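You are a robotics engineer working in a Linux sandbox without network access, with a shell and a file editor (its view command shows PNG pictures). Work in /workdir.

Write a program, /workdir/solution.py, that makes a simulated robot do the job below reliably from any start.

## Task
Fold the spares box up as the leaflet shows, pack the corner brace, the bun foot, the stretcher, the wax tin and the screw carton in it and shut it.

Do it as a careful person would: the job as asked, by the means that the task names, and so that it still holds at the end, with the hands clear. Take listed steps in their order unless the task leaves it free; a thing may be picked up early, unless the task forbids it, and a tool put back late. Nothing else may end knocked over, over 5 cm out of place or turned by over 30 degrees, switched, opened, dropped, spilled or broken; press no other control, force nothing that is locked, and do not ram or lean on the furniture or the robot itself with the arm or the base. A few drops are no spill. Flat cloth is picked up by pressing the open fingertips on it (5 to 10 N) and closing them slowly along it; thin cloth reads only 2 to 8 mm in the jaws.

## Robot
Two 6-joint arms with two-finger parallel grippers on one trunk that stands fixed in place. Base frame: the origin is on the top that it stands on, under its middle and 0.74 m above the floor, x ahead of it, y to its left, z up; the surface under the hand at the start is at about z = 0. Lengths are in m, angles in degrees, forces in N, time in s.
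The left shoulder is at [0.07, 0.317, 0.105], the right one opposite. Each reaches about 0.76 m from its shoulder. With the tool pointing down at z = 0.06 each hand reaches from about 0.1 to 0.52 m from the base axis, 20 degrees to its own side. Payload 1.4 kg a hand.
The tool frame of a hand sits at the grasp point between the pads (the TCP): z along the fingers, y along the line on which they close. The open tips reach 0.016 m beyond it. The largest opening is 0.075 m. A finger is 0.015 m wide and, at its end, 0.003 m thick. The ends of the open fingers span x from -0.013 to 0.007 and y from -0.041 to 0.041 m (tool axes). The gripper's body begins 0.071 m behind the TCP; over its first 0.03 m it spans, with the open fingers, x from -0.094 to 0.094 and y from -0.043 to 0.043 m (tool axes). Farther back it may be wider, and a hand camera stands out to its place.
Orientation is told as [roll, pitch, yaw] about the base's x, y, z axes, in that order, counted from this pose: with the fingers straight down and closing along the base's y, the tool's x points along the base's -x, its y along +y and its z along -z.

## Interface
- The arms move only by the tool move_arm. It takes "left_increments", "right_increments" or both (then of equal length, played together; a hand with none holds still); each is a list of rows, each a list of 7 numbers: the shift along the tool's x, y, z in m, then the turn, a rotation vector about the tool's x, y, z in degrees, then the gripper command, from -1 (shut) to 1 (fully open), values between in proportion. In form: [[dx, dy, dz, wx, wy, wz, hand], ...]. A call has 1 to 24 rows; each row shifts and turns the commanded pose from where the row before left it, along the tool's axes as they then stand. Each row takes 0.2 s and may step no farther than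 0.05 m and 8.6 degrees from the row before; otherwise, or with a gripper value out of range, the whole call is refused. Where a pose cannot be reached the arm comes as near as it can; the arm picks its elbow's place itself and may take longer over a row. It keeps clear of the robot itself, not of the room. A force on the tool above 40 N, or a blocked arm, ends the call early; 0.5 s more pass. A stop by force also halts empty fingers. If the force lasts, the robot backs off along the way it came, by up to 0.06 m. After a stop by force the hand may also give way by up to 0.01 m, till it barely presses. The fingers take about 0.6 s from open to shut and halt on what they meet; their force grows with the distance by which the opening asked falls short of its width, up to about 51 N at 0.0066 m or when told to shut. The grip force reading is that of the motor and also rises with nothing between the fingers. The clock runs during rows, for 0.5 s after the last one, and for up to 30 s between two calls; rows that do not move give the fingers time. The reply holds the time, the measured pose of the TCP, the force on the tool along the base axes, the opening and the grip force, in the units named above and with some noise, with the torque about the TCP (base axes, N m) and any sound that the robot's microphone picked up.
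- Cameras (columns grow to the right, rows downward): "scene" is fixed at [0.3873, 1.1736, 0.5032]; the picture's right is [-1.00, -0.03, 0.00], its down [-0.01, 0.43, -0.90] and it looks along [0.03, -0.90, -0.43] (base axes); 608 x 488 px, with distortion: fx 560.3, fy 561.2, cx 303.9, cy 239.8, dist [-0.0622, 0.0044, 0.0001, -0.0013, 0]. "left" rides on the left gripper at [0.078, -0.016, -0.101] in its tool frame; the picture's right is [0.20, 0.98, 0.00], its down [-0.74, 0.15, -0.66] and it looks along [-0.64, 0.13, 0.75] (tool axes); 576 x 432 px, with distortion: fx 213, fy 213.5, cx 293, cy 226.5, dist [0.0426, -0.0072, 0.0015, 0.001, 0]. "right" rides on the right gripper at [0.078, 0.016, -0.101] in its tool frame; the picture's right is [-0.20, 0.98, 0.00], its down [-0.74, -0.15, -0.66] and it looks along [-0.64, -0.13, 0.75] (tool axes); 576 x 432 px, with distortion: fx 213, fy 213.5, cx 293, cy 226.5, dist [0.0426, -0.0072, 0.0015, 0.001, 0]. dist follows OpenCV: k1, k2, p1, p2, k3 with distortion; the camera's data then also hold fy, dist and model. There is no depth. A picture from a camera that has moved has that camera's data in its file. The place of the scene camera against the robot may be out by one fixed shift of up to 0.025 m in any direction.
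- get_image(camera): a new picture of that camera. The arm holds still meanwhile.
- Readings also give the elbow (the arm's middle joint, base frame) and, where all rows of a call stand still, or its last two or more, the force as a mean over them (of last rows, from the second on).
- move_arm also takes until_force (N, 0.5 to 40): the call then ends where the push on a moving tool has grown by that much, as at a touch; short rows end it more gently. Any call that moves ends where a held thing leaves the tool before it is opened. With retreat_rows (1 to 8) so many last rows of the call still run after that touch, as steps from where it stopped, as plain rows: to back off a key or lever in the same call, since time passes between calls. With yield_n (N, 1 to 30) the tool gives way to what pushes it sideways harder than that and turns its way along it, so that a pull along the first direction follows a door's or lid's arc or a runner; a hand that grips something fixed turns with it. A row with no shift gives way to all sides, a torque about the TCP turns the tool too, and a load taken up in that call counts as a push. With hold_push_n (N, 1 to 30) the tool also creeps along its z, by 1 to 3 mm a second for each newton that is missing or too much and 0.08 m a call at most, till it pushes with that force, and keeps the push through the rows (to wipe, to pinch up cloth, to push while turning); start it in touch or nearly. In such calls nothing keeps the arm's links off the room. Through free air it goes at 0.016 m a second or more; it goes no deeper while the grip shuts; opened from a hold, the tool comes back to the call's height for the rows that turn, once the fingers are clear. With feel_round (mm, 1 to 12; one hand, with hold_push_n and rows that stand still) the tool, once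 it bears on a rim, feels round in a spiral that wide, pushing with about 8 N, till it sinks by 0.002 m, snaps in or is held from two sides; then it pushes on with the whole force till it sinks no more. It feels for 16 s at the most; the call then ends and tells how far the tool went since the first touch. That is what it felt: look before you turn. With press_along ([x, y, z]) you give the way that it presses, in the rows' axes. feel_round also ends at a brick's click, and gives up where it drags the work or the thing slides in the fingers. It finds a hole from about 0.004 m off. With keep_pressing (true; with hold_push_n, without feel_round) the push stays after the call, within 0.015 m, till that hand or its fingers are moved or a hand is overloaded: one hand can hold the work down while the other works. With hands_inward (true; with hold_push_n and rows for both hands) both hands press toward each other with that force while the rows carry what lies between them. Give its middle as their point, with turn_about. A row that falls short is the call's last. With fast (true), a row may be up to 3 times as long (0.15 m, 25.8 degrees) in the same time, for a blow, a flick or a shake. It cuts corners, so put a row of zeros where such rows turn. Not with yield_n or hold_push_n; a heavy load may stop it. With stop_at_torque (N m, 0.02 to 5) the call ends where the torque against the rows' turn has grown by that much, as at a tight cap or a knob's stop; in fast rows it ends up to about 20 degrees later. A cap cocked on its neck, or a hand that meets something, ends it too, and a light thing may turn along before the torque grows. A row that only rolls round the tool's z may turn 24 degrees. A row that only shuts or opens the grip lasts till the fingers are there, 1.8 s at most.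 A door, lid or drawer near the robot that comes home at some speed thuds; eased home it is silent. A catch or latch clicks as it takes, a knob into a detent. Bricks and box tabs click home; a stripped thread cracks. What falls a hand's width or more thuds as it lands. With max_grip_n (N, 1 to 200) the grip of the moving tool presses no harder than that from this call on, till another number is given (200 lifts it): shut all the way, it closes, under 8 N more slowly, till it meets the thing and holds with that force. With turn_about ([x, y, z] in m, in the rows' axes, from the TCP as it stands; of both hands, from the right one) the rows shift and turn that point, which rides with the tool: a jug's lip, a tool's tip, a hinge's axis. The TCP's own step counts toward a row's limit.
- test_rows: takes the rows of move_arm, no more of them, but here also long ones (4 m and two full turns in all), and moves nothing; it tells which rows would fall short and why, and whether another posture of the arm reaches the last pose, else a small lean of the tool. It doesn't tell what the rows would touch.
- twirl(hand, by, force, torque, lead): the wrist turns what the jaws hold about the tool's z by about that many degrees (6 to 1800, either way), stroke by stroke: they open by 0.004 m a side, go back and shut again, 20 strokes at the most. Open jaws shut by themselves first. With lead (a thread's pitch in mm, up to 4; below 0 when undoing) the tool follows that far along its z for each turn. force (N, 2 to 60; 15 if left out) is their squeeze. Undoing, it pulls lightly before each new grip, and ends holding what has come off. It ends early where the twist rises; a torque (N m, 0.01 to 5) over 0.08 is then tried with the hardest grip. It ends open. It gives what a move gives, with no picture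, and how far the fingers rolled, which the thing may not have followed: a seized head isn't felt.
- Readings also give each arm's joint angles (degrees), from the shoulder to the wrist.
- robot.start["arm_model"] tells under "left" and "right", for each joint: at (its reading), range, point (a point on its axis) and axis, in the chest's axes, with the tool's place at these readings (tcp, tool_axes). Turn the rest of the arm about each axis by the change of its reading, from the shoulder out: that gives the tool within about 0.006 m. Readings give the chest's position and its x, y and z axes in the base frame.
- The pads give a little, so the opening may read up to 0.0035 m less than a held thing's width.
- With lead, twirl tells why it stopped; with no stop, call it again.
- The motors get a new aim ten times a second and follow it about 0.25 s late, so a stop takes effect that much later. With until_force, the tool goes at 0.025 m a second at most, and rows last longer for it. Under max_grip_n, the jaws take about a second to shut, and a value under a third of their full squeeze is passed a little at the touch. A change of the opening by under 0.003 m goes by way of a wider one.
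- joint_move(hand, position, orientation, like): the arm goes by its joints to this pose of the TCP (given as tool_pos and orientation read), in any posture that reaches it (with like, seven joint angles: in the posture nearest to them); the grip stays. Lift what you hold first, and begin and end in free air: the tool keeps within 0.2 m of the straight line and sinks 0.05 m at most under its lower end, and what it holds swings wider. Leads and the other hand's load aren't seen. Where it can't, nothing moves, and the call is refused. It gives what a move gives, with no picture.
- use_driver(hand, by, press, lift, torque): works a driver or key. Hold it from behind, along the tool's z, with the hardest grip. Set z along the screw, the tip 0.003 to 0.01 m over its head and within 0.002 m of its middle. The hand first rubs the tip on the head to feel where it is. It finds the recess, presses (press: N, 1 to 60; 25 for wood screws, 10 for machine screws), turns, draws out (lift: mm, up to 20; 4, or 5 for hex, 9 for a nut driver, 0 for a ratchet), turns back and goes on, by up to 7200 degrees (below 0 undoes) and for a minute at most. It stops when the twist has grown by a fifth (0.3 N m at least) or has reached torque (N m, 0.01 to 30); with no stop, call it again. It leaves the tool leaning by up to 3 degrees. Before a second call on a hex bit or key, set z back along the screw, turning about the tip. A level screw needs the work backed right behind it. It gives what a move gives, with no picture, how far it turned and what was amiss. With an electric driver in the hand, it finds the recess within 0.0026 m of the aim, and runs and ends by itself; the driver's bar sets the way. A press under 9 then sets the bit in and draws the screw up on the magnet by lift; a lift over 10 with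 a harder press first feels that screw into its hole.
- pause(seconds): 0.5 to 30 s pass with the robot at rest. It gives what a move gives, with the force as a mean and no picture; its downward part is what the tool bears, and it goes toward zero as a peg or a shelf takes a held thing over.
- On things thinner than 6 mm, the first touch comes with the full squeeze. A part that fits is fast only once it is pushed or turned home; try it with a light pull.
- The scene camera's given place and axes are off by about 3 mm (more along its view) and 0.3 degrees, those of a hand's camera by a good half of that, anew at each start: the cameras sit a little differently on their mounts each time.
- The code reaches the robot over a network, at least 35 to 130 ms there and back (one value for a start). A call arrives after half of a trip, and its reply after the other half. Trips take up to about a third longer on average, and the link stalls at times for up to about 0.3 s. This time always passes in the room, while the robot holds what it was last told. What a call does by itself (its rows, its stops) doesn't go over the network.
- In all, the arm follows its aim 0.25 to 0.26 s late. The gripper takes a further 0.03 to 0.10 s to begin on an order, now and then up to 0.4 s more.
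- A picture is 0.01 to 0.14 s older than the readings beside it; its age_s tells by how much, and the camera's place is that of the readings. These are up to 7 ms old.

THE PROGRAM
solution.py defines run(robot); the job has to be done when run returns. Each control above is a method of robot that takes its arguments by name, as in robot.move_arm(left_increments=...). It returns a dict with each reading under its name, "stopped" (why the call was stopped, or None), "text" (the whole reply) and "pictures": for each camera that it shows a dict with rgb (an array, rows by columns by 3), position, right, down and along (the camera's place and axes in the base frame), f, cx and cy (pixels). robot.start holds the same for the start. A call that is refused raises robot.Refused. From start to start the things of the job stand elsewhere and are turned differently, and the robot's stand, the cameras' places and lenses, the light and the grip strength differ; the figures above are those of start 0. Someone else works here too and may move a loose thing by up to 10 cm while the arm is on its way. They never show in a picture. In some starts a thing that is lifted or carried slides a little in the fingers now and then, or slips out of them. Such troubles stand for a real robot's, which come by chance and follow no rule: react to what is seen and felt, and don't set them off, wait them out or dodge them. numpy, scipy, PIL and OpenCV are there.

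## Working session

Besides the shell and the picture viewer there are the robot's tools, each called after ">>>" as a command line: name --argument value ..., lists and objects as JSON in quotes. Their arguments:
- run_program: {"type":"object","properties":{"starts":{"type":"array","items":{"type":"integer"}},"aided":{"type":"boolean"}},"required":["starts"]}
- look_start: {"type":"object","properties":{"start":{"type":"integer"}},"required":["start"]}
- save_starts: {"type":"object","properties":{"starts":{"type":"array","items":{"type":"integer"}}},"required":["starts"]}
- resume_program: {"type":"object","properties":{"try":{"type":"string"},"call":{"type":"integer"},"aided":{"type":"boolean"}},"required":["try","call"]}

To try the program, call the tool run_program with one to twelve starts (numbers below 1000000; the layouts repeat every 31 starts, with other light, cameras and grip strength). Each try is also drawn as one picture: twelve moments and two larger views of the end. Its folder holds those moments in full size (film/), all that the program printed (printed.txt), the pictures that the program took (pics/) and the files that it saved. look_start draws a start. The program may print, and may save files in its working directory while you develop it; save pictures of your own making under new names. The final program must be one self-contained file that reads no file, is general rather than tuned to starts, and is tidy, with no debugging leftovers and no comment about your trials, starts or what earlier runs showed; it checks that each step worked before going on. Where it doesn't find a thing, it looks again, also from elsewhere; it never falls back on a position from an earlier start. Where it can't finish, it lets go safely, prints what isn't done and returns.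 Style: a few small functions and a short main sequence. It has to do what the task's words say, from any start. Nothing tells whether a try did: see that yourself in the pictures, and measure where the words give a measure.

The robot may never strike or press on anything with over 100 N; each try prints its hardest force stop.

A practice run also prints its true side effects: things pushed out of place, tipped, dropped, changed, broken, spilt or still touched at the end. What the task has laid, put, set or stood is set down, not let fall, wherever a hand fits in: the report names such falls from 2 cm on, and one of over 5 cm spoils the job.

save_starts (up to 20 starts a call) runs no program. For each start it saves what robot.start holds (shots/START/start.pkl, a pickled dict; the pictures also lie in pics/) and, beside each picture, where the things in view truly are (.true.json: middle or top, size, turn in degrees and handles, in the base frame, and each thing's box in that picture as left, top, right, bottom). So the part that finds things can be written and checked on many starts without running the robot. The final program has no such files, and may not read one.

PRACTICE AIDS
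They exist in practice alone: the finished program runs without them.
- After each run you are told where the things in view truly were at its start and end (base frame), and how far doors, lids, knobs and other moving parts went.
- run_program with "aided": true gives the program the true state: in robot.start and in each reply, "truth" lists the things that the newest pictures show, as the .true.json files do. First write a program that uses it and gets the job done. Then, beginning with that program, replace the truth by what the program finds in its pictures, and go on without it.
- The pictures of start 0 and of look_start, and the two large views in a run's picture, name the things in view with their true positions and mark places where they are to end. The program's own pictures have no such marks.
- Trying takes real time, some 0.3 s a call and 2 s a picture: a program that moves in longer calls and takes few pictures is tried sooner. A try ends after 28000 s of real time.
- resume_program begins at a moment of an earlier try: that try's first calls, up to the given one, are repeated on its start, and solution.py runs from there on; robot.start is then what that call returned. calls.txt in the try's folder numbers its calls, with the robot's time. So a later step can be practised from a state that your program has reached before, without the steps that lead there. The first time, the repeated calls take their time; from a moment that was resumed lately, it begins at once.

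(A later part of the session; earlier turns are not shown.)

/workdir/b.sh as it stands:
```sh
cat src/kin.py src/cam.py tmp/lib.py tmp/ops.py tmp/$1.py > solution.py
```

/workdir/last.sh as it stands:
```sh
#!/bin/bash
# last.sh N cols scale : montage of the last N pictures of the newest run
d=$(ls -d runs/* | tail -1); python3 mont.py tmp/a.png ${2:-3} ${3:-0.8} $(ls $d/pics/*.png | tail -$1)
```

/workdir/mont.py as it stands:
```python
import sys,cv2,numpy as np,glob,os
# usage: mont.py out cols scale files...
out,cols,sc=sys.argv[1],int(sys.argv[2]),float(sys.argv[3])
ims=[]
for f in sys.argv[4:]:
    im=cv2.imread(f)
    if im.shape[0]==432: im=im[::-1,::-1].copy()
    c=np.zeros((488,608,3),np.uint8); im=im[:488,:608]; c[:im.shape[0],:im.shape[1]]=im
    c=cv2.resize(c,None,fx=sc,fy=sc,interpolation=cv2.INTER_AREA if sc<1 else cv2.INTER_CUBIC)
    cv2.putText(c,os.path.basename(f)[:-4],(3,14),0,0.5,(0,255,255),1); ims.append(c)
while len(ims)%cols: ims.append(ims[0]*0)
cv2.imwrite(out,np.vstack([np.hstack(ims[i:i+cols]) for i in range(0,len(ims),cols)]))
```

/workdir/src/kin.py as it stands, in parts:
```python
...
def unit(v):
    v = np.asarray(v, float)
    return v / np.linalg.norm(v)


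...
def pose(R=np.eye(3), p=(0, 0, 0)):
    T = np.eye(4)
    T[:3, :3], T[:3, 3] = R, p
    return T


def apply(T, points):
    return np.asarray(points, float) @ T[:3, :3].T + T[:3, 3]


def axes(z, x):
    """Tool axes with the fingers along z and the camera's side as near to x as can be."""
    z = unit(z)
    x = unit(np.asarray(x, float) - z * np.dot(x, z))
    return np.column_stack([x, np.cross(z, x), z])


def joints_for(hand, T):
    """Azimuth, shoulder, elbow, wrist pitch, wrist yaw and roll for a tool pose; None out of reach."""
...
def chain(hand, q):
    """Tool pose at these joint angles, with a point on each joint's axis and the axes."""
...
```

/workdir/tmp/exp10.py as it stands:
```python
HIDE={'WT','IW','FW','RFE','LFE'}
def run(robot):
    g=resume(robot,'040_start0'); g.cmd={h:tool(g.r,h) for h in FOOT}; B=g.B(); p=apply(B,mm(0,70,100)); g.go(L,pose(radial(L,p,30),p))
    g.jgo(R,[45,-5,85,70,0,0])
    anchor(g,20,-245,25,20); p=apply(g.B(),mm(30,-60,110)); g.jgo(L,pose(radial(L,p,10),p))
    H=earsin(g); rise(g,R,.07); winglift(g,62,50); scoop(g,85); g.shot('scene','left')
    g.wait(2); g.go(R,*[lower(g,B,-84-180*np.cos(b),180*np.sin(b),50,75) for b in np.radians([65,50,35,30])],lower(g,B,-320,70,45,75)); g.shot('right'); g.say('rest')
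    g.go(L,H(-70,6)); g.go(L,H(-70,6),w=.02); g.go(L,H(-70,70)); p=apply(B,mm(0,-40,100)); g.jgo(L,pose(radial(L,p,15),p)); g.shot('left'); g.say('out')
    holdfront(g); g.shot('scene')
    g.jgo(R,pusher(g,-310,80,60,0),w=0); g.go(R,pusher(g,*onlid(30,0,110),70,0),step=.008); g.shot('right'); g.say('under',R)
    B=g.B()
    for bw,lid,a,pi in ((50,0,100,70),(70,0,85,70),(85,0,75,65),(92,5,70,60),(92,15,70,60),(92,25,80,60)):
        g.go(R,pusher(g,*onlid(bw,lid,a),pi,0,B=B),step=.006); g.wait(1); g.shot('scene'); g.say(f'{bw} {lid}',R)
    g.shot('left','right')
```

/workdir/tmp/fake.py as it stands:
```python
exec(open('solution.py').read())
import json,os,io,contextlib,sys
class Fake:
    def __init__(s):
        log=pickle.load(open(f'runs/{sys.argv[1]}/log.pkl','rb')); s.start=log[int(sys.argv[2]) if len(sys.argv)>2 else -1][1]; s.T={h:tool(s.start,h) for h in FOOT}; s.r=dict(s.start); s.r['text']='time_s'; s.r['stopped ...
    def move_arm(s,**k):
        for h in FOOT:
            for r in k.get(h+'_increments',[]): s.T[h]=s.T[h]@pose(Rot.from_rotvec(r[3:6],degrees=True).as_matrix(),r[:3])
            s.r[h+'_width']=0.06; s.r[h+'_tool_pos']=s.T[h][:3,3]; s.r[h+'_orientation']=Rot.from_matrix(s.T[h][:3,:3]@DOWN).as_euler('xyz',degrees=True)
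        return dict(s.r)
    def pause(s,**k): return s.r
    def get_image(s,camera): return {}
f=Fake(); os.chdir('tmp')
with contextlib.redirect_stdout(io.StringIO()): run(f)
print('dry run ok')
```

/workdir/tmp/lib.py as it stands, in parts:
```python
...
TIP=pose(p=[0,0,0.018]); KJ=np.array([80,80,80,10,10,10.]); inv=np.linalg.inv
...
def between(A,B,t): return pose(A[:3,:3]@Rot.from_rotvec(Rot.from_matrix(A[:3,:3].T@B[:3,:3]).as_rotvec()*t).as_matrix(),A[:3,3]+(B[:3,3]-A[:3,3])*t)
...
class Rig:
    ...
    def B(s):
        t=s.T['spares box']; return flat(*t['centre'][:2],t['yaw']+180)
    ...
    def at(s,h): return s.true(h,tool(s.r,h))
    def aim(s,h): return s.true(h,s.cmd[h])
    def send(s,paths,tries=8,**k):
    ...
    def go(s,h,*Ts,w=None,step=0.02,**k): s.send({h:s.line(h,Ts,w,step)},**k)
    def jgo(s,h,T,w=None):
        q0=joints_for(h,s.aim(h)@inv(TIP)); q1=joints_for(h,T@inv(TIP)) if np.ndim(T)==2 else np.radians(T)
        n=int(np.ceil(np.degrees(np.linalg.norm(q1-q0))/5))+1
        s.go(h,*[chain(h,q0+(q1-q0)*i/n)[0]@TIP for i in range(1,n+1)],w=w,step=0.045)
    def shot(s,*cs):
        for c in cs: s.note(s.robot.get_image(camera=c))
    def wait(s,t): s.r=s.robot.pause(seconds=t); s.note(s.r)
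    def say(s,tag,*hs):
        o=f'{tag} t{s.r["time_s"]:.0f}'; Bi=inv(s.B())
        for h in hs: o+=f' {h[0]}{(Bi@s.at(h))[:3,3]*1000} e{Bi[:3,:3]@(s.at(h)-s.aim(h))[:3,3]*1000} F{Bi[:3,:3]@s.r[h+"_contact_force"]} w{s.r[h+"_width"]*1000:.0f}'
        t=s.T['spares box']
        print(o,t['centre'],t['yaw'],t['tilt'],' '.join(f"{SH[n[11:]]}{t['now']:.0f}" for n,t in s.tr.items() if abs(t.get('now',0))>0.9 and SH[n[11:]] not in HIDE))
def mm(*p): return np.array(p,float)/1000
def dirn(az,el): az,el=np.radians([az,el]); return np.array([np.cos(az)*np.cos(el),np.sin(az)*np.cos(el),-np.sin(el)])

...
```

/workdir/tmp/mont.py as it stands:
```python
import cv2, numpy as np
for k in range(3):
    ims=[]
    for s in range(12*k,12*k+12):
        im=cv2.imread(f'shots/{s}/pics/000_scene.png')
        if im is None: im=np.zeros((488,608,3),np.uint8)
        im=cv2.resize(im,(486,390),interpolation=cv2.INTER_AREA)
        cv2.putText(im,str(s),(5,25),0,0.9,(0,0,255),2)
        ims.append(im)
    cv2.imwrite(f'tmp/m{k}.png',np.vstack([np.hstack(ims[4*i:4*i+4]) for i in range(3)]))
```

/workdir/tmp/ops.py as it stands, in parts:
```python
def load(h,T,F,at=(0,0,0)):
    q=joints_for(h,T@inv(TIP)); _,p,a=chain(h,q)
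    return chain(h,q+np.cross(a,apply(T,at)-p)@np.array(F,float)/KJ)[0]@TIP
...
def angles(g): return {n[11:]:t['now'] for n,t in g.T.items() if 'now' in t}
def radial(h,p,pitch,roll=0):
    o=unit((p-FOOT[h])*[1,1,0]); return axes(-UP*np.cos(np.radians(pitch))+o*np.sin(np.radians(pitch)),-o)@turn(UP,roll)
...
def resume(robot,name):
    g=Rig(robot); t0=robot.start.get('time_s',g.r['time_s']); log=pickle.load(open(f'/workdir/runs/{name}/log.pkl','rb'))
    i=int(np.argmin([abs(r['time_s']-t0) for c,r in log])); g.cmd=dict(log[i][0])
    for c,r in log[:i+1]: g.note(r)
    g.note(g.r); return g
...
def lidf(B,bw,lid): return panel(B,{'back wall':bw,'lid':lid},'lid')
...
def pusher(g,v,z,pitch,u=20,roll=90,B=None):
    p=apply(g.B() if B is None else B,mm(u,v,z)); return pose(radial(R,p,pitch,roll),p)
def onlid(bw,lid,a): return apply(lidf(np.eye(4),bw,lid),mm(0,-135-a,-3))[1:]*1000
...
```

>>> resume_program --try "040_start0" --call 316 --aided true

```text
start 0: the program crashed; ended at 695 s after 9 calls; force stops 0; side effects: spares lid is still touched; picture: runs/056_start0/film.png
truly, at the start (base frame, m): spares box middle [0.322, 0.347, 0.002], turned 147.0 degrees; corner brace middle [0.435, 0.632, 0.016], turned -178.0 degrees; spares box inside top [0.321, 0.346, 0.003], turned 147.0 degrees; bun foot middle [0.523, 0.565, 0.014], turned -6.0 degrees; stretcher middle [0.657, 0.497, 0.011], turned -155.0 degrees; wax tin middle [0.284, -0.018, 0.011], turned -149.0 degrees; screw carton middle [0.14, -0.204, 0.013], turned -78.0 degrees; spares box right front ear middle [0.275, 0.509, 0.002], turned to -0.0 degrees (shut 90.0, open 0.0); spares box right side middle [0.215, 0.417, 0.002], turned to 0.0 degrees (shut 90.0, open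 0.0); spares box right back ear middle [0.156, 0.325, 0.002], turned to 0.0 degrees (shut 90.0, open 0.0); tape measure middle [0.198, -0.071, 0.019], turned -49.0 degrees; spares box front wall middle [0.382, 0.439, 0.002], turned to -0.0 degrees (shut 90.0, open 0.0); spares box wall top middle [0.397, 0.463, 0.002], turned to -0.0 degrees (shut 90.0, open 0.0); spares box inner wall middle [0.413, 0.487, 0.002], turned to -0.0 degrees (shut 90.0, open 0.0); spares box back wall middle [0.262, 0.255, 0.002], turned to -0.0 degrees (shut 90.0, open 0.0); spares box right lid wing middle [0.105, 0.229, 0.002], turned to 0.0 degrees (shut 90.0, open 0.0)
truly, at the end (base frame, m): spares box middle [0.333, 0.271, 0.002], turned 140.0 degrees; corner brace middle [0.435, 0.632, 0.016], turned -178.0 degrees; spares box inside top [0.332, 0.27, 0.003], turned 140.0 degrees; bun foot middle [0.523, 0.565, 0.014], turned -6.0 degrees; stretcher middle [0.657, 0.497, 0.011], turned -155.0 degrees; wax tin middle [0.288, -0.029, 0.011], turned -141.0 degrees; spares box lid flap middle [0.141, 0.042, 0.022], turned to 73.4 degrees (shut 90.0, open 0.0); spares box lid middle [0.196, 0.107, 0.001], turned to 0.0 degrees (shut 90.0, open 0.0); spares box left lid wing middle [0.272, 0.039, 0.021], turned to 75.9 degrees (shut 90.0, open 0.0); spares box back wall middle [0.263, 0.187, 0.002], turned to -0.1 degrees (shut 90.0, open 0.0); spares box right back ear middle [0.219, 0.251, 0.028], turned to 74.0 degrees (shut 90.0, open 0.0); spares box right lid wing middle [0.114, 0.171, 0.02], turned to 70.1 degrees (shut 90.0, open 0.0); spares box left back ear middle [0.334, 0.156, 0.028], turned to 74.4 degrees (shut 90.0, open 0.0); tape measure middle [0.198, -0.071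, 0.019], turned -49.0 degrees; spares box right side middle [0.255, 0.337, 0.027], turned to 88.9 degrees (shut 90.0, open 0.0); spares box left side middle [0.411, 0.206, 0.027], turned to 88.9 degrees (shut 90.0, open 0.0)
truly, parts that move: spares box right front ear turns from 90 (shut) to 0 (open) degrees: -0 at the start, -0 to 89.6 on the way, 89.6 at the end; spares box right side turns from 90 (shut) to 0 (open) degrees: 0 at the start, 0 to 88.9 on the way, 88.9 at the end; spares box right back ear turns from 90 (shut) to 0 (open) degrees: 0 at the start, 0 to 74 on the way, 74 at the end; spares box front wall turns from 90 (shut) to 0 (open) degrees: -0 at the start, -0 to 89.5 on the way, 89.5 at the end; spares box wall top turns from 90 (shut) to 0 (open) degrees: -0 at the start, -0 to 80.8 on the way, 80.8 at the end; spares box inner wall turns from 90 (shut) to 0 (open) degrees: -0 at the start, -0 to 98.3 on the way, 98.3 at the end; spares box back wall turns from 90 (shut) to 0 (open) degrees: -0 at the start, -0.1 to -0 on the way, -0.1 at the end; spares box right lid wing turns from 90 (shut) to 0 (open) degrees: 0 at the start, 0 to 70.2 on the way, 70.1 at the end
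! ['the right forearm leant on something, up to 15 N']
! ['left hand out of reach, approached as far as the arm can: row 4 (row 4: the', 'the right forearm leant on something, up to 24 N']
Traceback (most recent call last):
  File "solution.py", line 377, in run
    H=earsin(g); rise(g,R,.07); winglift(g,62,50); scoop(g,85); g.shot('scene','left')
  File "solution.py", line 350, in earsin
    g.jgo(L,H(-165,70),w=.075); g.go(L,H(-165,12),step=.01); g.go(L,H(-125,7),H(-75,6),step=.005); g.say('in',L); g.go(L,H(-70,3),load(L,H(-70,3),-UP*20),step=.005); g.shot('left'); g.say('down',L)
                                ~~~~^^^^^^^^^^^^^^^^^^^^^^^
  File "solution.py", line 163, in go
    def go(s,h,*Ts,w=None,step=0.02,**k): s.send({h:s.line(h,Ts,w,step)},**k)
                                          ~~~~~~^^^^^^^^^^^^^^^^^^^^^^^^^^^^^
  File "solution.py", line 150, in send
    if 'out of reach' in s.r['text']: raise Exception(s.r['text'][:200])
                                      ^^^^^^^^^^^^^^^^^^^^^^^^^^^^^^^^^^
Exception: time_s: 694.8
left_tool_pos: [0.2174, 0.1478, 0.0823]
left_orientation: [-1.8, 27.0, 47.2]
left_contact_force: [0.4, 15.3, 10.9]
left_torque: [-2.32, 0.12, -0.13]
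left_width: 0.0746
left_finger_force:
```

```bash
cd /workdir; sed -i 's/anchor(g,20,-245,25,20)/anchor(g,20,-260,30,20)/; s/g.jgo(R,\[45,-5,85,70,0,0\])/g.jgo(R,[35,-15,85,70,0,0]); g.jgo(R,[45,-5,85,70,0,0])/' tmp/exp10.py; sh b.sh exp10; python3 tmp/fake.py 040_start0 8; python3 - <<'E'
import pickle
l=pickle.load(open('/workdir/runs/056_start0/log.pkl','rb'))
for c,r in l: print(r['time_s'],r['left_tool_pos'],r['right_tool_pos'],r['right_joint angles'],r['right_contact_force'],[x[:200] for x in r['text'].split('\n') if 'leant' in x or 'reach' in x])
E
```

```text
dry run ok
677.7 [0.3645, 0.3222, 0.114] [0.2952, -0.1446, 0.2904] [35.3, -15.2, 0.0, 84.8, 70.0, 92.1, -3.7] [0.2, 0.6, 0.4] []
679.0 [0.3644, 0.3227, 0.114] [0.2843, -0.0871, 0.2431] [45.1, -5.5, 0.0, 84.8, 70.0, 91.9, -4.0] [0.3, -0.2, 0.2] []
682.0 [0.3645, 0.3228, 0.1141] [0.1962, 0.0633, 0.062] [70.8, 12.8, 0.0, 105.9, 35.4, 92.2, -3.8] [0.9, 1.9, 0.8] []
683.0 [0.3645, 0.3227, 0.1141] [0.1943, 0.0631, 0.0338] [71.1, 14.7, 0.0, 110.4, 29.0, 92.2, -3.8] [0.0, -0.9, 0.9] []
684.3 [0.3645, 0.3227, 0.1141] [0.1954, 0.0642, 0.0253] [71.0, 15.5, 0.0, 111.5, 26.9, 92.2, -3.8] [0.2, -0.2, 3.5] []
687.3 [0.3645, 0.3227, 0.1142] [0.1926, 0.0602, 0.0215] [71.2, 15.7, 0.0, 111.8, 27.6, 92.2, -3.8] [0.2, -1.0, 21.4] []
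689.7 [0.3095, 0.2086, 0.1275] [0.1926, 0.0601, 0.0215] [71.1, 15.7, 0.0, 111.8, 27.6, 92.2, -3.8] [-0.8, -1.2, 21.7] []
693.4 [0.2213, 0.1622, 0.0894] [0.1929, 0.0603, 0.0199] [70.4, 15.5, 0.0, 112.6, 26.4, 90.5, -3.8] [-0.2, 0.7, 20.8] ['the right forearm leant on something, up to 15 N']
694.8 [0.2174, 0.1478, 0.0823] [0.1927, 0.0602, 0.0192] [70.3, 15.5, 0.0, 112.8, 26.2, 90.2, -3.8] [1.0, 1.7, 26.2] ['left hand out of reach, approached as far as the arm can: row 4 (row 4: the arm would meet the other arm; short by 0.01 m and 0.0 degrees)', 'the right forearm leant on something, up to 24 N']
```

>>> resume_program --try "040_start0" --call 316 --aided true

```text
start 0: the program ran to its end; ended at 796 s after 82 calls; force stops 0; side effects: spares front is still touched; spares inner is still touched; picture: runs/057_start0/film.png
truly, at the start (base frame, m): spares box middle [0.322, 0.347, 0.002], turned 147.0 degrees; corner brace middle [0.435, 0.632, 0.016], turned -178.0 degrees; spares box inside top [0.321, 0.346, 0.003], turned 147.0 degrees; bun foot middle [0.523, 0.565, 0.014], turned -6.0 degrees; stretcher middle [0.657, 0.497, 0.011], turned -155.0 degrees; wax tin middle [0.284, -0.018, 0.011], turned -149.0 degrees; screw carton middle [0.14, -0.204, 0.013], turned -78.0 degrees; spares box right front ear middle [0.275, 0.509, 0.002], turned to -0.0 degrees (shut 90.0, open 0.0); spares box right side middle [0.215, 0.417, 0.002], turned to 0.0 degrees (shut 90.0, open 0.0); spares box right back ear middle [0.156, 0.325, 0.002], turned to 0.0 degrees (shut 90.0, open 0.0); tape measure middle [0.198, -0.071, 0.019], turned -49.0 degrees; spares box front wall middle [0.382, 0.439, 0.002], turned to -0.0 degrees (shut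 90.0, open 0.0); spares box wall top middle [0.397, 0.463, 0.002], turned to -0.0 degrees (shut 90.0, open 0.0); spares box inner wall middle [0.413, 0.487, 0.002], turned to -0.0 degrees (shut 90.0, open 0.0); spares box back wall middle [0.262, 0.255, 0.002], turned to -0.0 degrees (shut 90.0, open 0.0); spares box right lid wing middle [0.105, 0.229, 0.002], turned to 0.0 degrees (shut 90.0, open 0.0)
truly, at the end (base frame, m): spares box middle [0.337, 0.276, 0.004], turned 141.0 degrees; corner brace middle [0.435, 0.632, 0.016], turned -178.0 degrees; spares box inside top [0.336, 0.274, 0.005], turned 141.0 degrees; bun foot middle [0.523, 0.565, 0.014], turned -6.0 degrees; stretcher middle [0.657, 0.497, 0.011], turned -155.0 degrees; spares box wall top middle [0.387, 0.338, 0.058], turned to 78.0 degrees (shut 90.0, open 0.0); spares box inner wall middle [0.385, 0.336, 0.033], turned to 102.3 degrees (shut 90.0, open 0.0); spares box front wall middle [0.39, 0.341, 0.032], turned to 89.7 degrees (shut 90.0, open 0.0); spares box right front ear middle [0.331, 0.384, 0.032], turned to 89.6 degrees (shut 90.0, open 0.0); spares box right side middle [0.257, 0.34, 0.029], turned to 88.7 degrees (shut 90.0, open 0.0); spares box left back ear middle [0.34, 0.162, 0.028], turned to 80.4 degrees (shut 90.0, open 0.0); spares box back wall middle [0.269, 0.192, 0.011], turned to 22.3 degrees (shut 90.0, open 0.0); spares box right back ear middle [0.225, 0.255, 0.028], turned to 80.4 degrees (shut 90.0, open 0.0); spares box left side middle [0.416, 0.211, 0.029], turned to 88.7 degrees (shut 90.0, open 0.0); spares box lid middle [0.208, 0.117, 0.052], turned to 3.0 degrees (shut 90.0, open 0.0); spares box left lid wing middle [0.291, 0.057, 0.071], turned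 to 76.0 degrees (shut 90.0, open 0.0)
truly, parts that move: spares box right front ear turns from 90 (shut) to 0 (open) degrees: -0 at the start, -0 to 90 on the way, 89.6 at the end; spares box right side turns from 90 (shut) to 0 (open) degrees: 0 at the start, 0 to 90.2 on the way, 88.7 at the end; spares box right back ear turns from 90 (shut) to 0 (open) degrees: 0 at the start, 0 to 125.3 on the way, 80.4 at the end; spares box front wall turns from 90 (shut) to 0 (open) degrees: -0 at the start, -0 to 90.5 on the way, 89.7 at the end; spares box wall top turns from 90 (shut) to 0 (open) degrees: -0 at the start, -0 to 80.8 on the way, 78 at the end; spares box inner wall turns from 90 (shut) to 0 (open) degrees: -0 at the start, -0 to 102.3 on the way, 102.3 at the end; spares box back wall turns from 90 (shut) to 0 (open) degrees: -0 at the start, -0 to 68.8 on the way, 22.3 at the end; spares box right lid wing turns from 90 (shut) to 0 (open) degrees: 0 at the start, 0 to 70.1 on the way, 70.1 at the end
.6] F[-0.4  0.6 -4.5] w3 [0.333, 0.271, 0.001] 140.0 0 LW89 BW14 RBE124 LBE115 LID-1 RS90 LS90 FL59
lift30 t718 r[  97.5 -178.3   67.4] e[ -2.2 -11.3 -15.6] F[ 0.1 -1.8 -4.3] w2 [0.333, 0.271, 0.001] 140.0 0 LW89 BW20 RBE124 LBE115 RS90 LS90 FL59
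lift50 t721 r[  98.  -151.7   95. ] e[ -1.9 -14.9 -12.2] F[-0.  -1.8 -3.7] w2 [0.333, 0.271, 0.001] 140.0 0 LW89 BW37 RBE124 LBE115 LID2 RS90 LS90 FL59
free t727 [0.333, 0.272, 0.001] 140.0 0 BW10 LW76 RBE124 LBE115 RS90 LS90 LID-1
at t738 r[   0.4 -252.1   42.8] e[ 0.4 -1.2  2.1] F[ 0.4 -0.8  1.5] w74 [0.333, 0.272, 0.001] 140.0 0 FL59 BW10 LID-1 RBE124 LBE115 LW76 RW70 RS90 LS90
20 t740 r[   0.7 -233.2   85.9] e[ 0.7 -4.2 -5.4] F[-0.7 -0.2 -1.3] w75 [0.333, 0.272, 0.001] 140.0 0 FL59 BW19 LID2 RBE124 LBE115 LW76 RW70 RS90 LS90
35 t742 r[   0.9 -212.1  128.3] e[ 0.9 -4.7 -4.6] F[-0.1 -1.1 -0.6] w75 [0.333, 0.272, 0.001] 140.0 0 FL60 BW28 RBE124 LBE115 LID6 RS90 LS90 LW76 RW70
50 t744 r[   0.6 -182.5  158.7] e[ 0.6 -6.9 -8.9] F[-0.4 -1.7 -0.7] w75 [0.333, 0.272, 0.001] 140.0 0 FL60 BW38 RBE124 LBE115 LID10 RS90 LS90 RW70 LW76
65 t745 r[   0.7 -142.7  186.2] e[ 0.7 -6.7 -6.6] F[-0.2 -2.  -1.6] w75 [0.333, 0.272, 0.001] 140.0 0 FL60 BW53 RBE124 LBE115 LID10 RS90 LS90 RW70 LW76
85 t748 r[ -2.4 -92.9 198. ] e[ -2.4 -17.3 -11. ] F[ 1.1 -6.8 -0.7] w75 [0.333, 0.272, 0.001] 140.0 0 FL60 BW69 RBE124 LBE115 LID11 RS90 LS90 RW70 LW76
rest t754 [0.333, 0.272, 0.001] 140.0 0 FL60 BW25 RBE124 LBE115 RS90 LS90 LID-1
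out t761 [0.332, 0.272, 0.002] 141.0 0 FL60 RBE84 LID-1 BW25 LBE84 RS90 LS90
under t776 r[  -1.6 -264.5   77.1] e[ -9.7 -12.6  -0.9] F[ 0.9 -6.1  1.6] w0 [0.347, 0.289, 0.005] 139.0 3 FL122 RS90 LW76 RW70 LS90
50 0 t780 r[  -4.4 -176.1  118.9] e[ 2.3 -3.   4.8] F[ 0.2 -3.4  2.4] w0 [0.34, 0.28, 0.004] 141.0 2 FL115 LID2 LW76 RW70 RS89 LS89
70 0 t784 r[  -5.1 -120.3  131.2] e[ 0.2 -0.5  3.6] F[ 0.3 -0.4 -0.2] w0 [0.338, 0.277, 0.004] 141.0 2 LID3 RS89 BW22 LW76 FL74 RW70 LBE80
85 0 t788 r[ -5.1 -85.  128.7] e[-1.2 -1.9  2.3] F[-0.4 -0.5 -0.2] w0 [0.337, 0.276, 0.004] 141.0 2 BW22 RS89 LID3 LBE80 RBE80 LS89 LW76
92 5 t791 r[ -4.3 -64.7 124.1] e[-1.2 -2.7  1.8] F[-0.1 -0.7 -0.3] w0 [0.337, 0.276, 0.004] 141.0 2 BW22 RS89 LBE80 RBE80 LS89 LID3 LW76
92 15 t793 r[ -4.6 -52.3 123. ] e[-1.9 -2.5  2.4] F[ 0.8 -0.4 -0.9] w0 [0.337, 0.276, 0.004] 141.0 2 BW22 RS89 LBE80 RBE80 LS89 LID3 LW76
92 25 t796 r[ -3.8 -36.  127.4] e[-1.7 -2.3  1.8] F[ 0.6 -1.1  0. ] w0 [0.337, 0.276, 0.004] 141.0 1 RS89 LBE80 BW22 RBE80 LS89 LID3 LW76
```

```bash
cd /workdir; awk '$2>755 && $2<775' runs/057_start0/calls.txt; cat > tmp/exp11.py <<'E'
HIDE={'WT','IW','FW','RFE','LFE'}
def run(robot):
    g=resume(robot,'057_start0'); B=g.B()
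    g.jgo(R,pusher(g,-335,70,55,0),w=0); g.go(R,g.aim(R),w=0); g.go(R,pusher(g,-300,45,68,0),pusher(g,-240,50,72,0),step=.01); g.shot('right'); g.say('under',R)
    for bw,lid,a,pi in ((35,0,115,72),(50,0,100,70),(70,0,85,70),(85,0,75,65),(92,5,70,60),(92,15,70,60),(92,25,80,60)):
        g.go(R,pusher(g,*onlid(bw,lid,a),pi,0,B=B),step=.006); g.wait(1); g.shot('right'); g.say(f'{bw} {lid}',R)
    g.shot('left','scene')
E
sh b.sh exp11; python3 tmp/fake.py 057_start0 -10
```

```text
367 755.2 s move_arm
368 756.5 s move_arm
369 757.9 s move_arm
370 761.0 s move_arm
371 761.1 s get_image
372 764.3 s move_arm
373 765.5 s move_arm
374 767.8 s move_arm
375 767.9 s get_image
376 772.6 s move_arm
dry run ok
```

>>> resume_program --try "057_start0" --call 374 --aided true

```text
start 0: the program ran to its end; ended at 798 s after 27 calls; force stops 0; side effects: spares front is still touched; spares inner is still touched; spares lid is still touched; picture: runs/058_start0/film.png
truly, at the start (base frame, m): spares box middle [0.322, 0.347, 0.002], turned 147.0 degrees; corner brace middle [0.435, 0.632, 0.016], turned -178.0 degrees; spares box inside top [0.321, 0.346, 0.003], turned 147.0 degrees; bun foot middle [0.523, 0.565, 0.014], turned -6.0 degrees; stretcher middle [0.657, 0.497, 0.011], turned -155.0 degrees; wax tin middle [0.284, -0.018, 0.011], turned -149.0 degrees; screw carton middle [0.14, -0.204, 0.013], turned -78.0 degrees; spares box right front ear middle [0.275, 0.509, 0.002], turned to -0.0 degrees (shut 90.0, open 0.0); spares box right side middle [0.215, 0.417, 0.002], turned to 0.0 degrees (shut 90.0, open 0.0); spares box right back ear middle [0.156, 0.325, 0.002], turned to 0.0 degrees (shut 90.0, open 0.0); tape measure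 middle [0.198, -0.071, 0.019], turned -49.0 degrees; spares box front wall middle [0.382, 0.439, 0.002], turned to -0.0 degrees (shut 90.0, open 0.0); spares box wall top middle [0.397, 0.463, 0.002], turned to -0.0 degrees (shut 90.0, open 0.0); spares box inner wall middle [0.413, 0.487, 0.002], turned to -0.0 degrees (shut 90.0, open 0.0); spares box back wall middle [0.262, 0.255, 0.002], turned to -0.0 degrees (shut 90.0, open 0.0); spares box right lid wing middle [0.105, 0.229, 0.002], turned to 0.0 degrees (shut 90.0, open 0.0)
truly, at the end (base frame, m): spares box middle [0.334, 0.274, 0.002], turned 141.0 degrees; corner brace middle [0.435, 0.632, 0.016], turned -178.0 degrees; spares box inside top [0.333, 0.272, 0.003], turned 141.0 degrees; bun foot middle [0.523, 0.565, 0.014], turned -6.0 degrees; stretcher middle [0.657, 0.497, 0.011], turned -155.0 degrees; screw carton middle [0.14, -0.204, 0.013], turned -78.0 degrees; spares box wall top middle [0.385, 0.336, 0.054], turned to 79.9 degrees (shut 90.0, open 0.0); spares box lid middle [0.293, 0.223, 0.13], turned to 13.0 degrees (shut 90.0, open 0.0); spares box inner wall middle [0.383, 0.334, 0.029], turned to 100.5 degrees (shut 90.0, open 0.0); spares box front wall middle [0.387, 0.339, 0.028], turned to 90.5 degrees (shut 90.0, open 0.0); spares box right front ear middle [0.328, 0.382, 0.028], turned to 90.0 degrees (shut 90.0, open 0.0); spares box lid flap middle [0.318, 0.253, 0.21], turned to 67.1 degrees (shut 90.0, open 0.0); spares box back wall middle [0.282, 0.208, 0.027], turned to 90.5 degrees (shut 90.0, open 0.0); spares box left lid wing middle [0.384, 0.174, 0.128], turned to 75.9 degrees (shut 90.0, open 0.0); spares box right lid wing middle [0.224, 0.303, 0.128], turned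 to 70.1 degrees (shut 90.0, open 0.0); spares box right side middle [0.255, 0.338, 0.027], turned to 88.8 degrees (shut 90.0, open 0.0)
truly, parts that move: spares box right front ear turns from 90 (shut) to 0 (open) degrees: -0 at the start, -0 to 90 on the way, 90 at the end; spares box right side turns from 90 (shut) to 0 (open) degrees: 0 at the start, 0 to 90.2 on the way, 88.8 at the end; spares box right back ear turns from 90 (shut) to 0 (open) degrees: 0 at the start, 0 to 125.3 on the way, 84 at the end; spares box front wall turns from 90 (shut) to 0 (open) degrees: -0 at the start, -0 to 90.5 on the way, 90.5 at the end; spares box wall top turns from 90 (shut) to 0 (open) degrees: -0 at the start, -0 to 80.8 on the way, 79.9 at the end; spares box inner wall turns from 90 (shut) to 0 (open) degrees: -0 at the start, -0 to 100.5 on the way, 100.5 at the end; spares box back wall turns from 90 (shut) to 0 (open) degrees: -0 at the start, -0 to 90.5 on the way, 90.5 at the end; spares box right lid wing turns from 90 (shut) to 0 (open) degrees: 0 at the start, 0 to 70.1 on the way, 70.1 at the end
under t775 r[  -0.4 -250.    51.7] e[ 0.2 -4.4  1.7] F[-0.  -3.1  1.6] w0 [0.334, 0.273, 0.002] 141.0 0 FL67 LW76 RS90 RW70
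35 0 t779 r[   0.2 -230.8   90.7] e[ 0.1 -3.2 -2.2] F[ 0.8  0.8 -0.2] w0 [0.334, 0.273, 0.002] 141.0 0 FL67 LID1 LW76 RS89 RW70
50 0 t782 r[   0.1 -191.4  119.3] e[-0.1 -1.8  5.1] F[ 0.2 -1.7  1.2] w0 [0.334, 0.273, 0.002] 141.0 0 LID3 FL67 LW76 RW70 RS89
70 0 t786 r[  -0.7 -145.5  123.4] e[-0.9 -5.6 -4.2] F[ 0.4 -1.3 -0.7] w0 [0.334, 0.273, 0.002] 141.0 0 LID5 FL67 LW76 RW70 RS89
85 0 t790 r[  -2.7 -110.3  126.2] e[-2.9 -5.7 -0.2] F[ 0.1 -2.4  0.8] w0 [0.334, 0.273, 0.002] 141.0 0 LID6 FL67 LW76 RW70 BW73
92 5 t793 r[ -3.5 -88.3 126.7] e[-3.7 -4.9  4.4] F[-0.2 -1.3  0.5] w0 [0.334, 0.273, 0.002] 141.0 0 LID6 FL67 LW76 BW83 RW70
92 15 t795 r[ -3.8 -76.  125.4] e[-4.  -4.7  4.8] F[-0.4 -1.9 -0.2] w0 [0.334, 0.273, 0.002] 141.0 0 LID6 FL67 LW76 BW89 RW70
92 25 t798 r[ -3.2 -63.2 124.1] e[-4.  -7.3 -1.5] F[ 0.2 -2.7  0.5] w0 [0.334, 0.274, 0.002] 141.0 0 LID13 FL67 BW90 LW76 RW70
```

```bash
cd /workdir; ./last.sh 3 3 0.9
```

```text
(no output)
```

View /workdir/tmp/a.png

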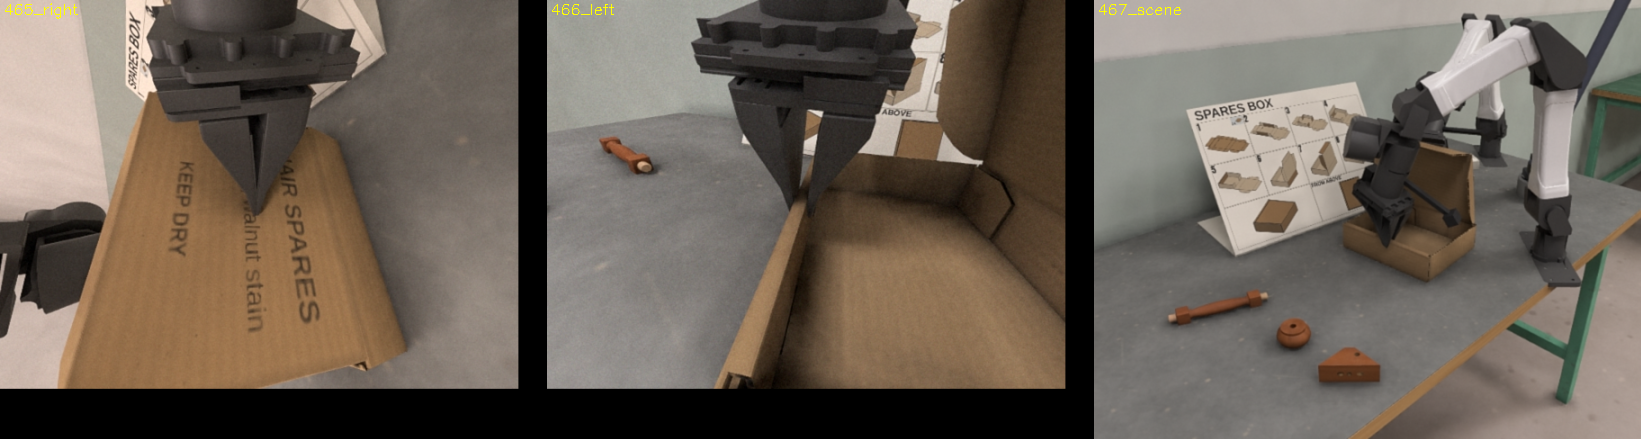

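```bash
cd /workdir; tail -4 runs/058_start0/calls.txt; cat > tmp/exp11.py <<'E'
HIDE={'WT','IW','FW','RFE','LFE'}
def run(robot):
    g=resume(robot,'058_start0'); B=g.B()
    for bw,lid,a,pi in ((92,35,80,55),(92,42,80,55),(92,49,80,55),(92,56,80,55),(92,63,80,55)):
        g.go(R,pusher(g,*onlid(bw,lid,a),pi,0,B=B),step=.006); g.wait(1); g.shot('left'); g.say(f'{bw} {lid}',R)
    g.shot('right','scene')
E
sh b.sh exp11; python3 tmp/fake.py 058_start0
```

```text
398 798.2 s pause
399 798.2 s get_image
400 798.3 s get_image
401 798.4 s get_image
dry run ok
```

>>> resume_program --try "058_start0" --call 398 --aided true

```text
start 0: the program ran to its end; ended at 812 s after 17 calls; force stops 0; side effects: spares front is still touched; spares inner is still touched; spares lid is still touched; spares flap is still touched; picture: runs/059_start0/film.png
truly, at the start (base frame, m): spares box middle [0.322, 0.347, 0.002], turned 147.0 degrees; corner brace middle [0.435, 0.632, 0.016], turned -178.0 degrees; spares box inside top [0.321, 0.346, 0.003], turned 147.0 degrees; bun foot middle [0.523, 0.565, 0.014], turned -6.0 degrees; stretcher middle [0.657, 0.497, 0.011], turned -155.0 degrees; wax tin middle [0.284, -0.018, 0.011], turned -149.0 degrees; screw carton middle [0.14, -0.204, 0.013], turned -78.0 degrees; spares box right front ear middle [0.275, 0.509, 0.002], turned to -0.0 degrees (shut 90.0, open 0.0); spares box right side middle [0.215, 0.417, 0.002], turned to 0.0 degrees (shut 90.0, open 0.0); spares box right back ear middle [0.156, 0.325, 0.002], turned to 0.0 degrees (shut 90.0, open 0.0); tape measure middle [0.198, -0.071, 0.019], turned -49.0 degrees; spares box front wall middle [0.382, 0.439, 0.002], turned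 to -0.0 degrees (shut 90.0, open 0.0); spares box wall top middle [0.397, 0.463, 0.002], turned to -0.0 degrees (shut 90.0, open 0.0); spares box inner wall middle [0.413, 0.487, 0.002], turned to -0.0 degrees (shut 90.0, open 0.0); spares box back wall middle [0.262, 0.255, 0.002], turned to -0.0 degrees (shut 90.0, open 0.0); spares box right lid wing middle [0.105, 0.229, 0.002], turned to 0.0 degrees (shut 90.0, open 0.0)
truly, at the end (base frame, m): spares box middle [0.344, 0.29, 0.003], turned 141.0 degrees; corner brace middle [0.435, 0.632, 0.016], turned -178.0 degrees; spares box inside top [0.343, 0.289, 0.004], turned 141.0 degrees; bun foot middle [0.523, 0.565, 0.014], turned -6.0 degrees; stretcher middle [0.657, 0.497, 0.011], turned -155.0 degrees; screw carton middle [0.14, -0.204, 0.013], turned -78.0 degrees; spares box wall top middle [0.393, 0.352, 0.055], turned to 79.9 degrees (shut 90.0, open 0.0); spares box lid middle [0.317, 0.257, 0.12], turned to 32.2 degrees (shut 90.0, open 0.0); spares box inner wall middle [0.392, 0.35, 0.031], turned to 100.5 degrees (shut 90.0, open 0.0); spares box front wall middle [0.396, 0.355, 0.03], turned to 90.5 degrees (shut 90.0, open 0.0); spares box right front ear middle [0.337, 0.398, 0.03], turned to 90.0 degrees (shut 90.0, open 0.0); spares box lid flap middle [0.356, 0.305, 0.18], turned to 75.9 degrees (shut 90.0, open 0.0); spares box back wall middle [0.291, 0.224, 0.027], turned to 90.5 degrees (shut 90.0, open 0.0); spares box left lid wing middle [0.408, 0.207, 0.112], turned to 75.9 degrees (shut 90.0, open 0.0); spares box right lid wing middle [0.247, 0.336, 0.113], turned to 70.0 degrees (shut 90.0, open 0.0); spares box left back ear middle [0.35, 0.181, 0.028], turned to 90.1 degrees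 (shut 90.0, open 0.0)
truly, parts that move: spares box right front ear turns from 90 (shut) to 0 (open) degrees: -0 at the start, -0 to 90 on the way, 90 at the end; spares box right side turns from 90 (shut) to 0 (open) degrees: 0 at the start, 0 to 89.9 on the way, 88.8 at the end; spares box right back ear turns from 90 (shut) to 0 (open) degrees: 0 at the start, 0 to 90.1 on the way, 90.1 at the end; spares box front wall turns from 90 (shut) to 0 (open) degrees: -0 at the start, -0 to 90.5 on the way, 90.5 at the end; spares box wall top turns from 90 (shut) to 0 (open) degrees: -0 at the start, -0 to 80.3 on the way, 79.9 at the end; spares box inner wall turns from 90 (shut) to 0 (open) degrees: -0 at the start, -0 to 100.5 on the way, 100.5 at the end; spares box back wall turns from 90 (shut) to 0 (open) degrees: -0 at the start, -0 to 90.5 on the way, 90.5 at the end; spares box right lid wing turns from 90 (shut) to 0 (open) degrees: 0 at the start, 0 to 70.1 on the way, 70 at the end
92 35 t801 r[ -3.6 -45.7 118.5] e[-3.6 -7.7 -0.4] F[ 0.6 -2.1  0.8] w0 [0.334, 0.274, 0.002] 141.0 0 LID27 FL67 BW90 LW76 RW70
92 42 t804 r[ -3.8 -37.5 113.9] e[-3.8 -7.4  0.9] F[ 0.4 -2.7  0.7] w0 [0.334, 0.274, 0.002] 141.0 0 LID34 BW90 FL67 LW76 RW70
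92 49 t806 r[ -4.1 -38.5 114.5] e[-4.9 -9.5  8.3] F[ 0.5 -6.4  2.7] w0 [0.337, 0.279, 0.002] 141.0 0 LID34 BW90 FL70 LW76 RW70
92 56 t809 r[ -4.3 -39.3 114.6] e[ -5.9 -10.7  16.1] F[ 1.4 -8.3  4. ] w0 [0.34, 0.284, 0.002] 141.0 1 LID33 FL73 BW90 LW76 RW70
92 63 t811 r[ -5.2 -41.4 114.8] e[ -7.5 -10.8  24.6] F[  2.4 -10.6   5.7] w0 [0.344, 0.29, 0.003] 141.0 1 LID32 FL76 BW90 LW76 RW70
```

```bash
cd /workdir; ./last.sh 3 3 0.9
```

```text
(no output)
```

View /workdir/tmp/a.png

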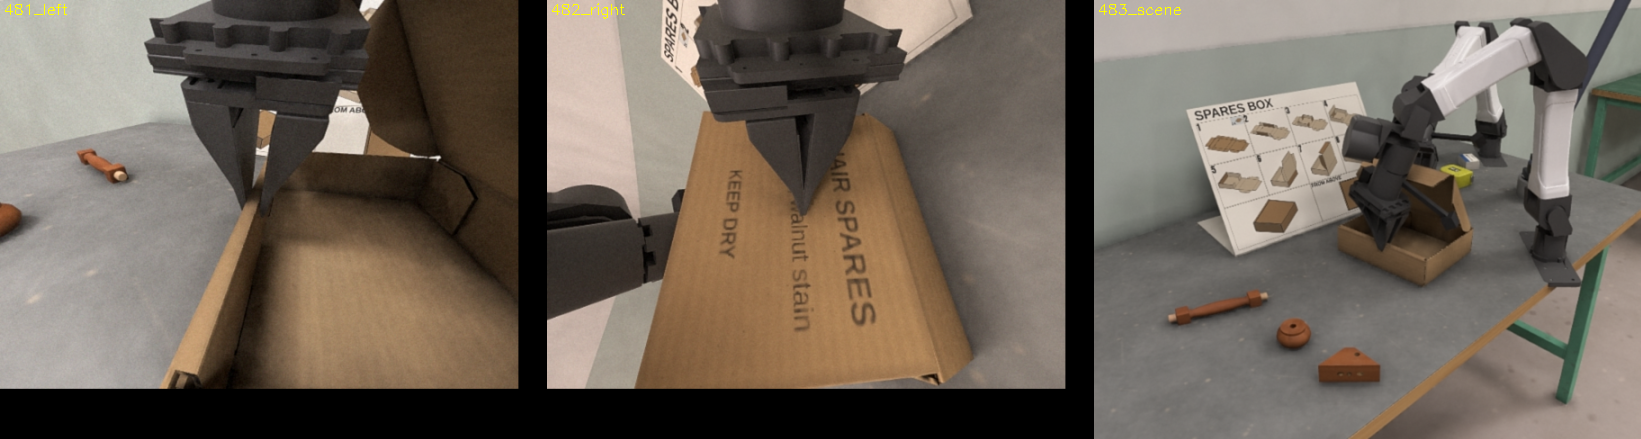

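```bash
cd /workdir; cat >> tmp/ops.py <<'E'
def tips(A,Bt,d,cam):
    y=unit(Bt-A); z=unit(d-y*(y@d)); x=np.cross(y,z); return pose(axes(z,x*np.sign(x@cam)),(A+Bt)/2),np.linalg.norm(Bt-A)
def corner(B,s,lid,a,ui,uo,h,pitch,bw=90,hi=-2):
    F=lidf(B,bw,lid); return tips(apply(F,mm(s*ui,-135-a,hi)),apply(F,mm(s*uo,-135-a,h)),B[:3,:3]@dirn(90,90-pitch),B[:3,:3]@[0,-1,-1])
def qof(h,T): return joints_for(h,T@inv(TIP))
def biased(h,T,b): return chain(h,qof(h,T)+b)[0]@TIP
def fingers(g,h,F):
    T=inv(F)@g.at(h); w=g.r[h+'_width']; return apply(T,[[0,w/2,0],[0,-w/2,0]]).ravel()*1000
E
cat > tmp/exp11.py <<'E'
HIDE={'WT','IW','FW','RFE','LFE'}
def run(robot):
    g=resume(robot,'058_start0'); B=g.B()
    def R_(*K,n=8): g.send({R:[corner(B,1,*k) for a,b in zip(K,K[1:]) for k in np.linspace(a,b,n+1)[1:]]},max_grip_n=200)
    g.go(R,pusher(g,*onlid(90,25,95),60,48,B=B),step=.008)
    g.go(R,corner(B,1,25,95,48,49,-2,58)[0])
    R_((25,95,48,49,-2,58),(25,95,50,125,-2,58),(25,95,52,119,32,58),(33,95,52,119,32,55)); g.shot('right','left'); g.say('straddle',R)
    g.go(L,g.aim(L),w=.03); G=g.aim(L); g.go(L,pose(p=B[:3,:3]@mm(0,0,25))@G,pose(p=B[:3,:3]@mm(-20,25,40))@G); g.shot('scene'); g.say('let go',R)
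    p=apply(B,mm(-170,110,120)); g.jgo(L,pose(radial(L,p,5),p),w=0); B=g.B()
    W=lambda lid,u,h=33,a=95: pose(B[:3,:3]@axes([.45,.05,-.89],[0,-1,0]),apply(lidf(B,90,lid),mm(u,-135-a,h)))
    g.jgo(L,pose(p=B[:3,:3]@mm(0,40,0))@W(27,-135)); g.go(L,W(27,-120)); g.shot('left'); g.say('beside',L,R)
    b={L:np.zeros(6),R:np.zeros(6)}; last=(33,120)
    for lid,u in ((28,106),(28,96),(28,92),(28,92),(28,92),(36,92),(45,92),(58,94),(66,96)):
        TL=W(lid,-u); TR,w=corner(B,1,lid,95,40,u,32,max(42,85-lid))
        for k in range(2):
            g.send({L:[(between(g.aim(L),biased(L,TL,b[L]),t),0) for t in (.25,.5,.75,1)],R:[(between(g.aim(R),biased(R,TR,b[R]),t),w) for t in (.25,.5,.75,1)]})
            if k==0:
                for h,T in ((L,TL),(R,TR)): b[h]+=qof(h,T)-qof(h,g.at(h))
        g.shot('left','right'); g.say(f'{lid} {u}',L,R); print('   ',fingers(g,R,lidf(g.B(),90,angles(g)['lid'])),angles(g)['right lid wing'],angles(g)['back wall'])
    g.shot('scene')
E
sh b.sh exp11; python3 tmp/fake.py 058_start0
```

```text
Traceback (most recent call last):
  File "/workdir/tmp/fake.py", line 14, in <module>
    with contextlib.redirect_stdout(io.StringIO()): run(f)
                                                    ~~~^^^
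  File "<string>", line 395, in run
  File "<string>", line 377, in biased
TypeError: unsupported operand type(s) for +: 'NoneType' and 'float'
```

>>> resume_program --try "058_start0" --call 398 --aided true

```text
start 0: the program crashed; ended at 819 s after 12 calls; force stops 0; side effects: spares lid is still touched; picture: runs/060_start0/film.png
truly, at the start (base frame, m): spares box middle [0.322, 0.347, 0.002], turned 147.0 degrees; corner brace middle [0.435, 0.632, 0.016], turned -178.0 degrees; spares box inside top [0.321, 0.346, 0.003], turned 147.0 degrees; bun foot middle [0.523, 0.565, 0.014], turned -6.0 degrees; stretcher middle [0.657, 0.497, 0.011], turned -155.0 degrees; wax tin middle [0.284, -0.018, 0.011], turned -149.0 degrees; screw carton middle [0.14, -0.204, 0.013], turned -78.0 degrees; spares box right front ear middle [0.275, 0.509, 0.002], turned to -0.0 degrees (shut 90.0, open 0.0); spares box right side middle [0.215, 0.417, 0.002], turned to 0.0 degrees (shut 90.0, open 0.0); spares box right back ear middle [0.156, 0.325, 0.002], turned to 0.0 degrees (shut 90.0, open 0.0); tape measure middle [0.198, -0.071, 0.019], turned -49.0 degrees; spares box front wall middle [0.382, 0.439, 0.002], turned to -0.0 degrees (shut 90.0, open 0.0); spares box wall top middle [0.397, 0.463, 0.002], turned to -0.0 degrees (shut 90.0, open 0.0); spares box inner wall middle [0.413, 0.487, 0.002], turned to -0.0 degrees (shut 90.0, open 0.0); spares box back wall middle [0.262, 0.255, 0.002], turned to -0.0 degrees (shut 90.0, open 0.0); spares box right lid wing middle [0.105, 0.229, 0.002], turned to 0.0 degrees (shut 90.0, open 0.0)
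truly, at the end (base frame, m): spares box middle [0.376, 0.365, 0.002], turned 159.0 degrees; corner brace middle [0.435, 0.632, 0.016], turned -178.0 degrees; spares box inside top [0.375, 0.363, 0.003], turned 159.0 degrees; bun foot middle [0.523, 0.565, 0.014], turned -6.0 degrees; stretcher middle [0.657, 0.497, 0.011], turned -155.0 degrees; screw carton middle [0.14, -0.204, 0.013], turned -78.0 degrees; spares box left lid wing middle [0.427, 0.213, 0.129], turned to 76.0 degrees (shut 90.0, open 0.0); spares box lid middle [0.326, 0.234, 0.119], turned to 6.9 degrees (shut 90.0, open 0.0); spares box lid flap middle [0.321, 0.22, 0.207], turned to 67.1 degrees (shut 90.0, open 0.0); spares box right lid wing middle [0.235, 0.286, 0.129], turned to 70.0 degrees (shut 90.0, open 0.0); spares box right side middle [0.281, 0.401, 0.027], turned to 88.8 degrees (shut 90.0, open 0.0); spares box left back ear middle [0.415, 0.262, 0.028], turned to 87.2 degrees (shut 90.0, open 0.0); spares box right back ear middle [0.278, 0.314, 0.028], turned to 87.2 degrees (shut 90.0, open 0.0); spares box back wall middle [0.341, 0.274, 0.024], turned to 60.6 degrees (shut 90.0, open 0.0); spares box wall top middle [0.405, 0.44, 0.053], turned to 78.2 degrees (shut 90.0, open 0.0); spares box inner wall middle [0.404, 0.437, 0.029], turned to 100.8 degrees (shut 90.0, open 0.0)
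truly, parts that move: spares box right front ear turns from 90 (shut) to 0 (open) degrees: -0 at the start, -0 to 90 on the way, 89.6 at the end; spares box right side turns from 90 (shut) to 0 (open) degrees: 0 at the start, 0 to 88.8 on the way, 88.8 at the end; spares box right back ear turns from 90 (shut) to 0 (open) degrees: 0 at the start, 0 to 87.2 on the way, 87.2 at the end; spares box front wall turns from 90 (shut) to 0 (open) degrees: -0 at the start, -0 to 90.5 on the way, 89.6 at the end; spares box wall top turns from 90 (shut) to 0 (open) degrees: -0 at the start, -0 to 79.9 on the way, 78.2 at the end; spares box inner wall turns from 90 (shut) to 0 (open) degrees: -0 at the start, -0 to 100.8 on the way, 100.8 at the end; spares box back wall turns from 90 (shut) to 0 (open) degrees: -0 at the start, -0 to 90.5 on the way, 60.6 at the end; spares box right lid wing turns from 90 (shut) to 0 (open) degrees: 0 at the start, 0 to 70.1 on the way, 70 at the end
straddle t809 r[ 71.3 -34.7 126.3] e[-8.  -7.8  1.7] F[-0.2 -1.8  0.6] w75 [0.34, 0.273, 0.002] 143.0 0 LW76 LID19 LBE90 FL67 LS89 RS89
let go t812 r[  62.6 -145.1  125.1] e[-5.1 -2.7  0.5] F[-1.1 -1.1 -0.6] w75 [0.375, 0.361, 0.001] 159.0 0 LW76 LID7 FL67 RS89 BW62 LS89
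beside t819 l[-121.2  -15.   121. ] e[-1.9 -0.1 -1.7] F[-1.   0.8  1. ] w1 r[  63.6 -149.1  125.4] e[-4.6 -2.6  0.8] F[-0.5 -0.1  0.3] w75 [0.376, 0.365, 0.002] 159.0 0 LW76 LID7 FL67 RW70 RS89 LBE87 RBE87 BW61
Traceback (most recent call last):
  File "solution.py", line 395, in run
    g.send({L:[(between(g.aim(L),biased(L,TL,b[L]),t),0) for t in (.25,.5,.75,1)],R:[(between(g.aim(R),biased(R,TR,b[R]),t),w) for t in (.25,.5,.75,1)]})
                                                                                                       ~~~~~~^^^^^^^^^^^
  File "solution.py", line 377, in biased
    def biased(h,T,b): return chain(h,qof(h,T)+b)[0]@TIP
                                      ~~~~~~~~^~
TypeError: unsupported operand type(s) for +: 'NoneType' and 'float'
```

```bash
cd /workdir; ./last.sh 3 3 0.9
```

```text
(no output)
```

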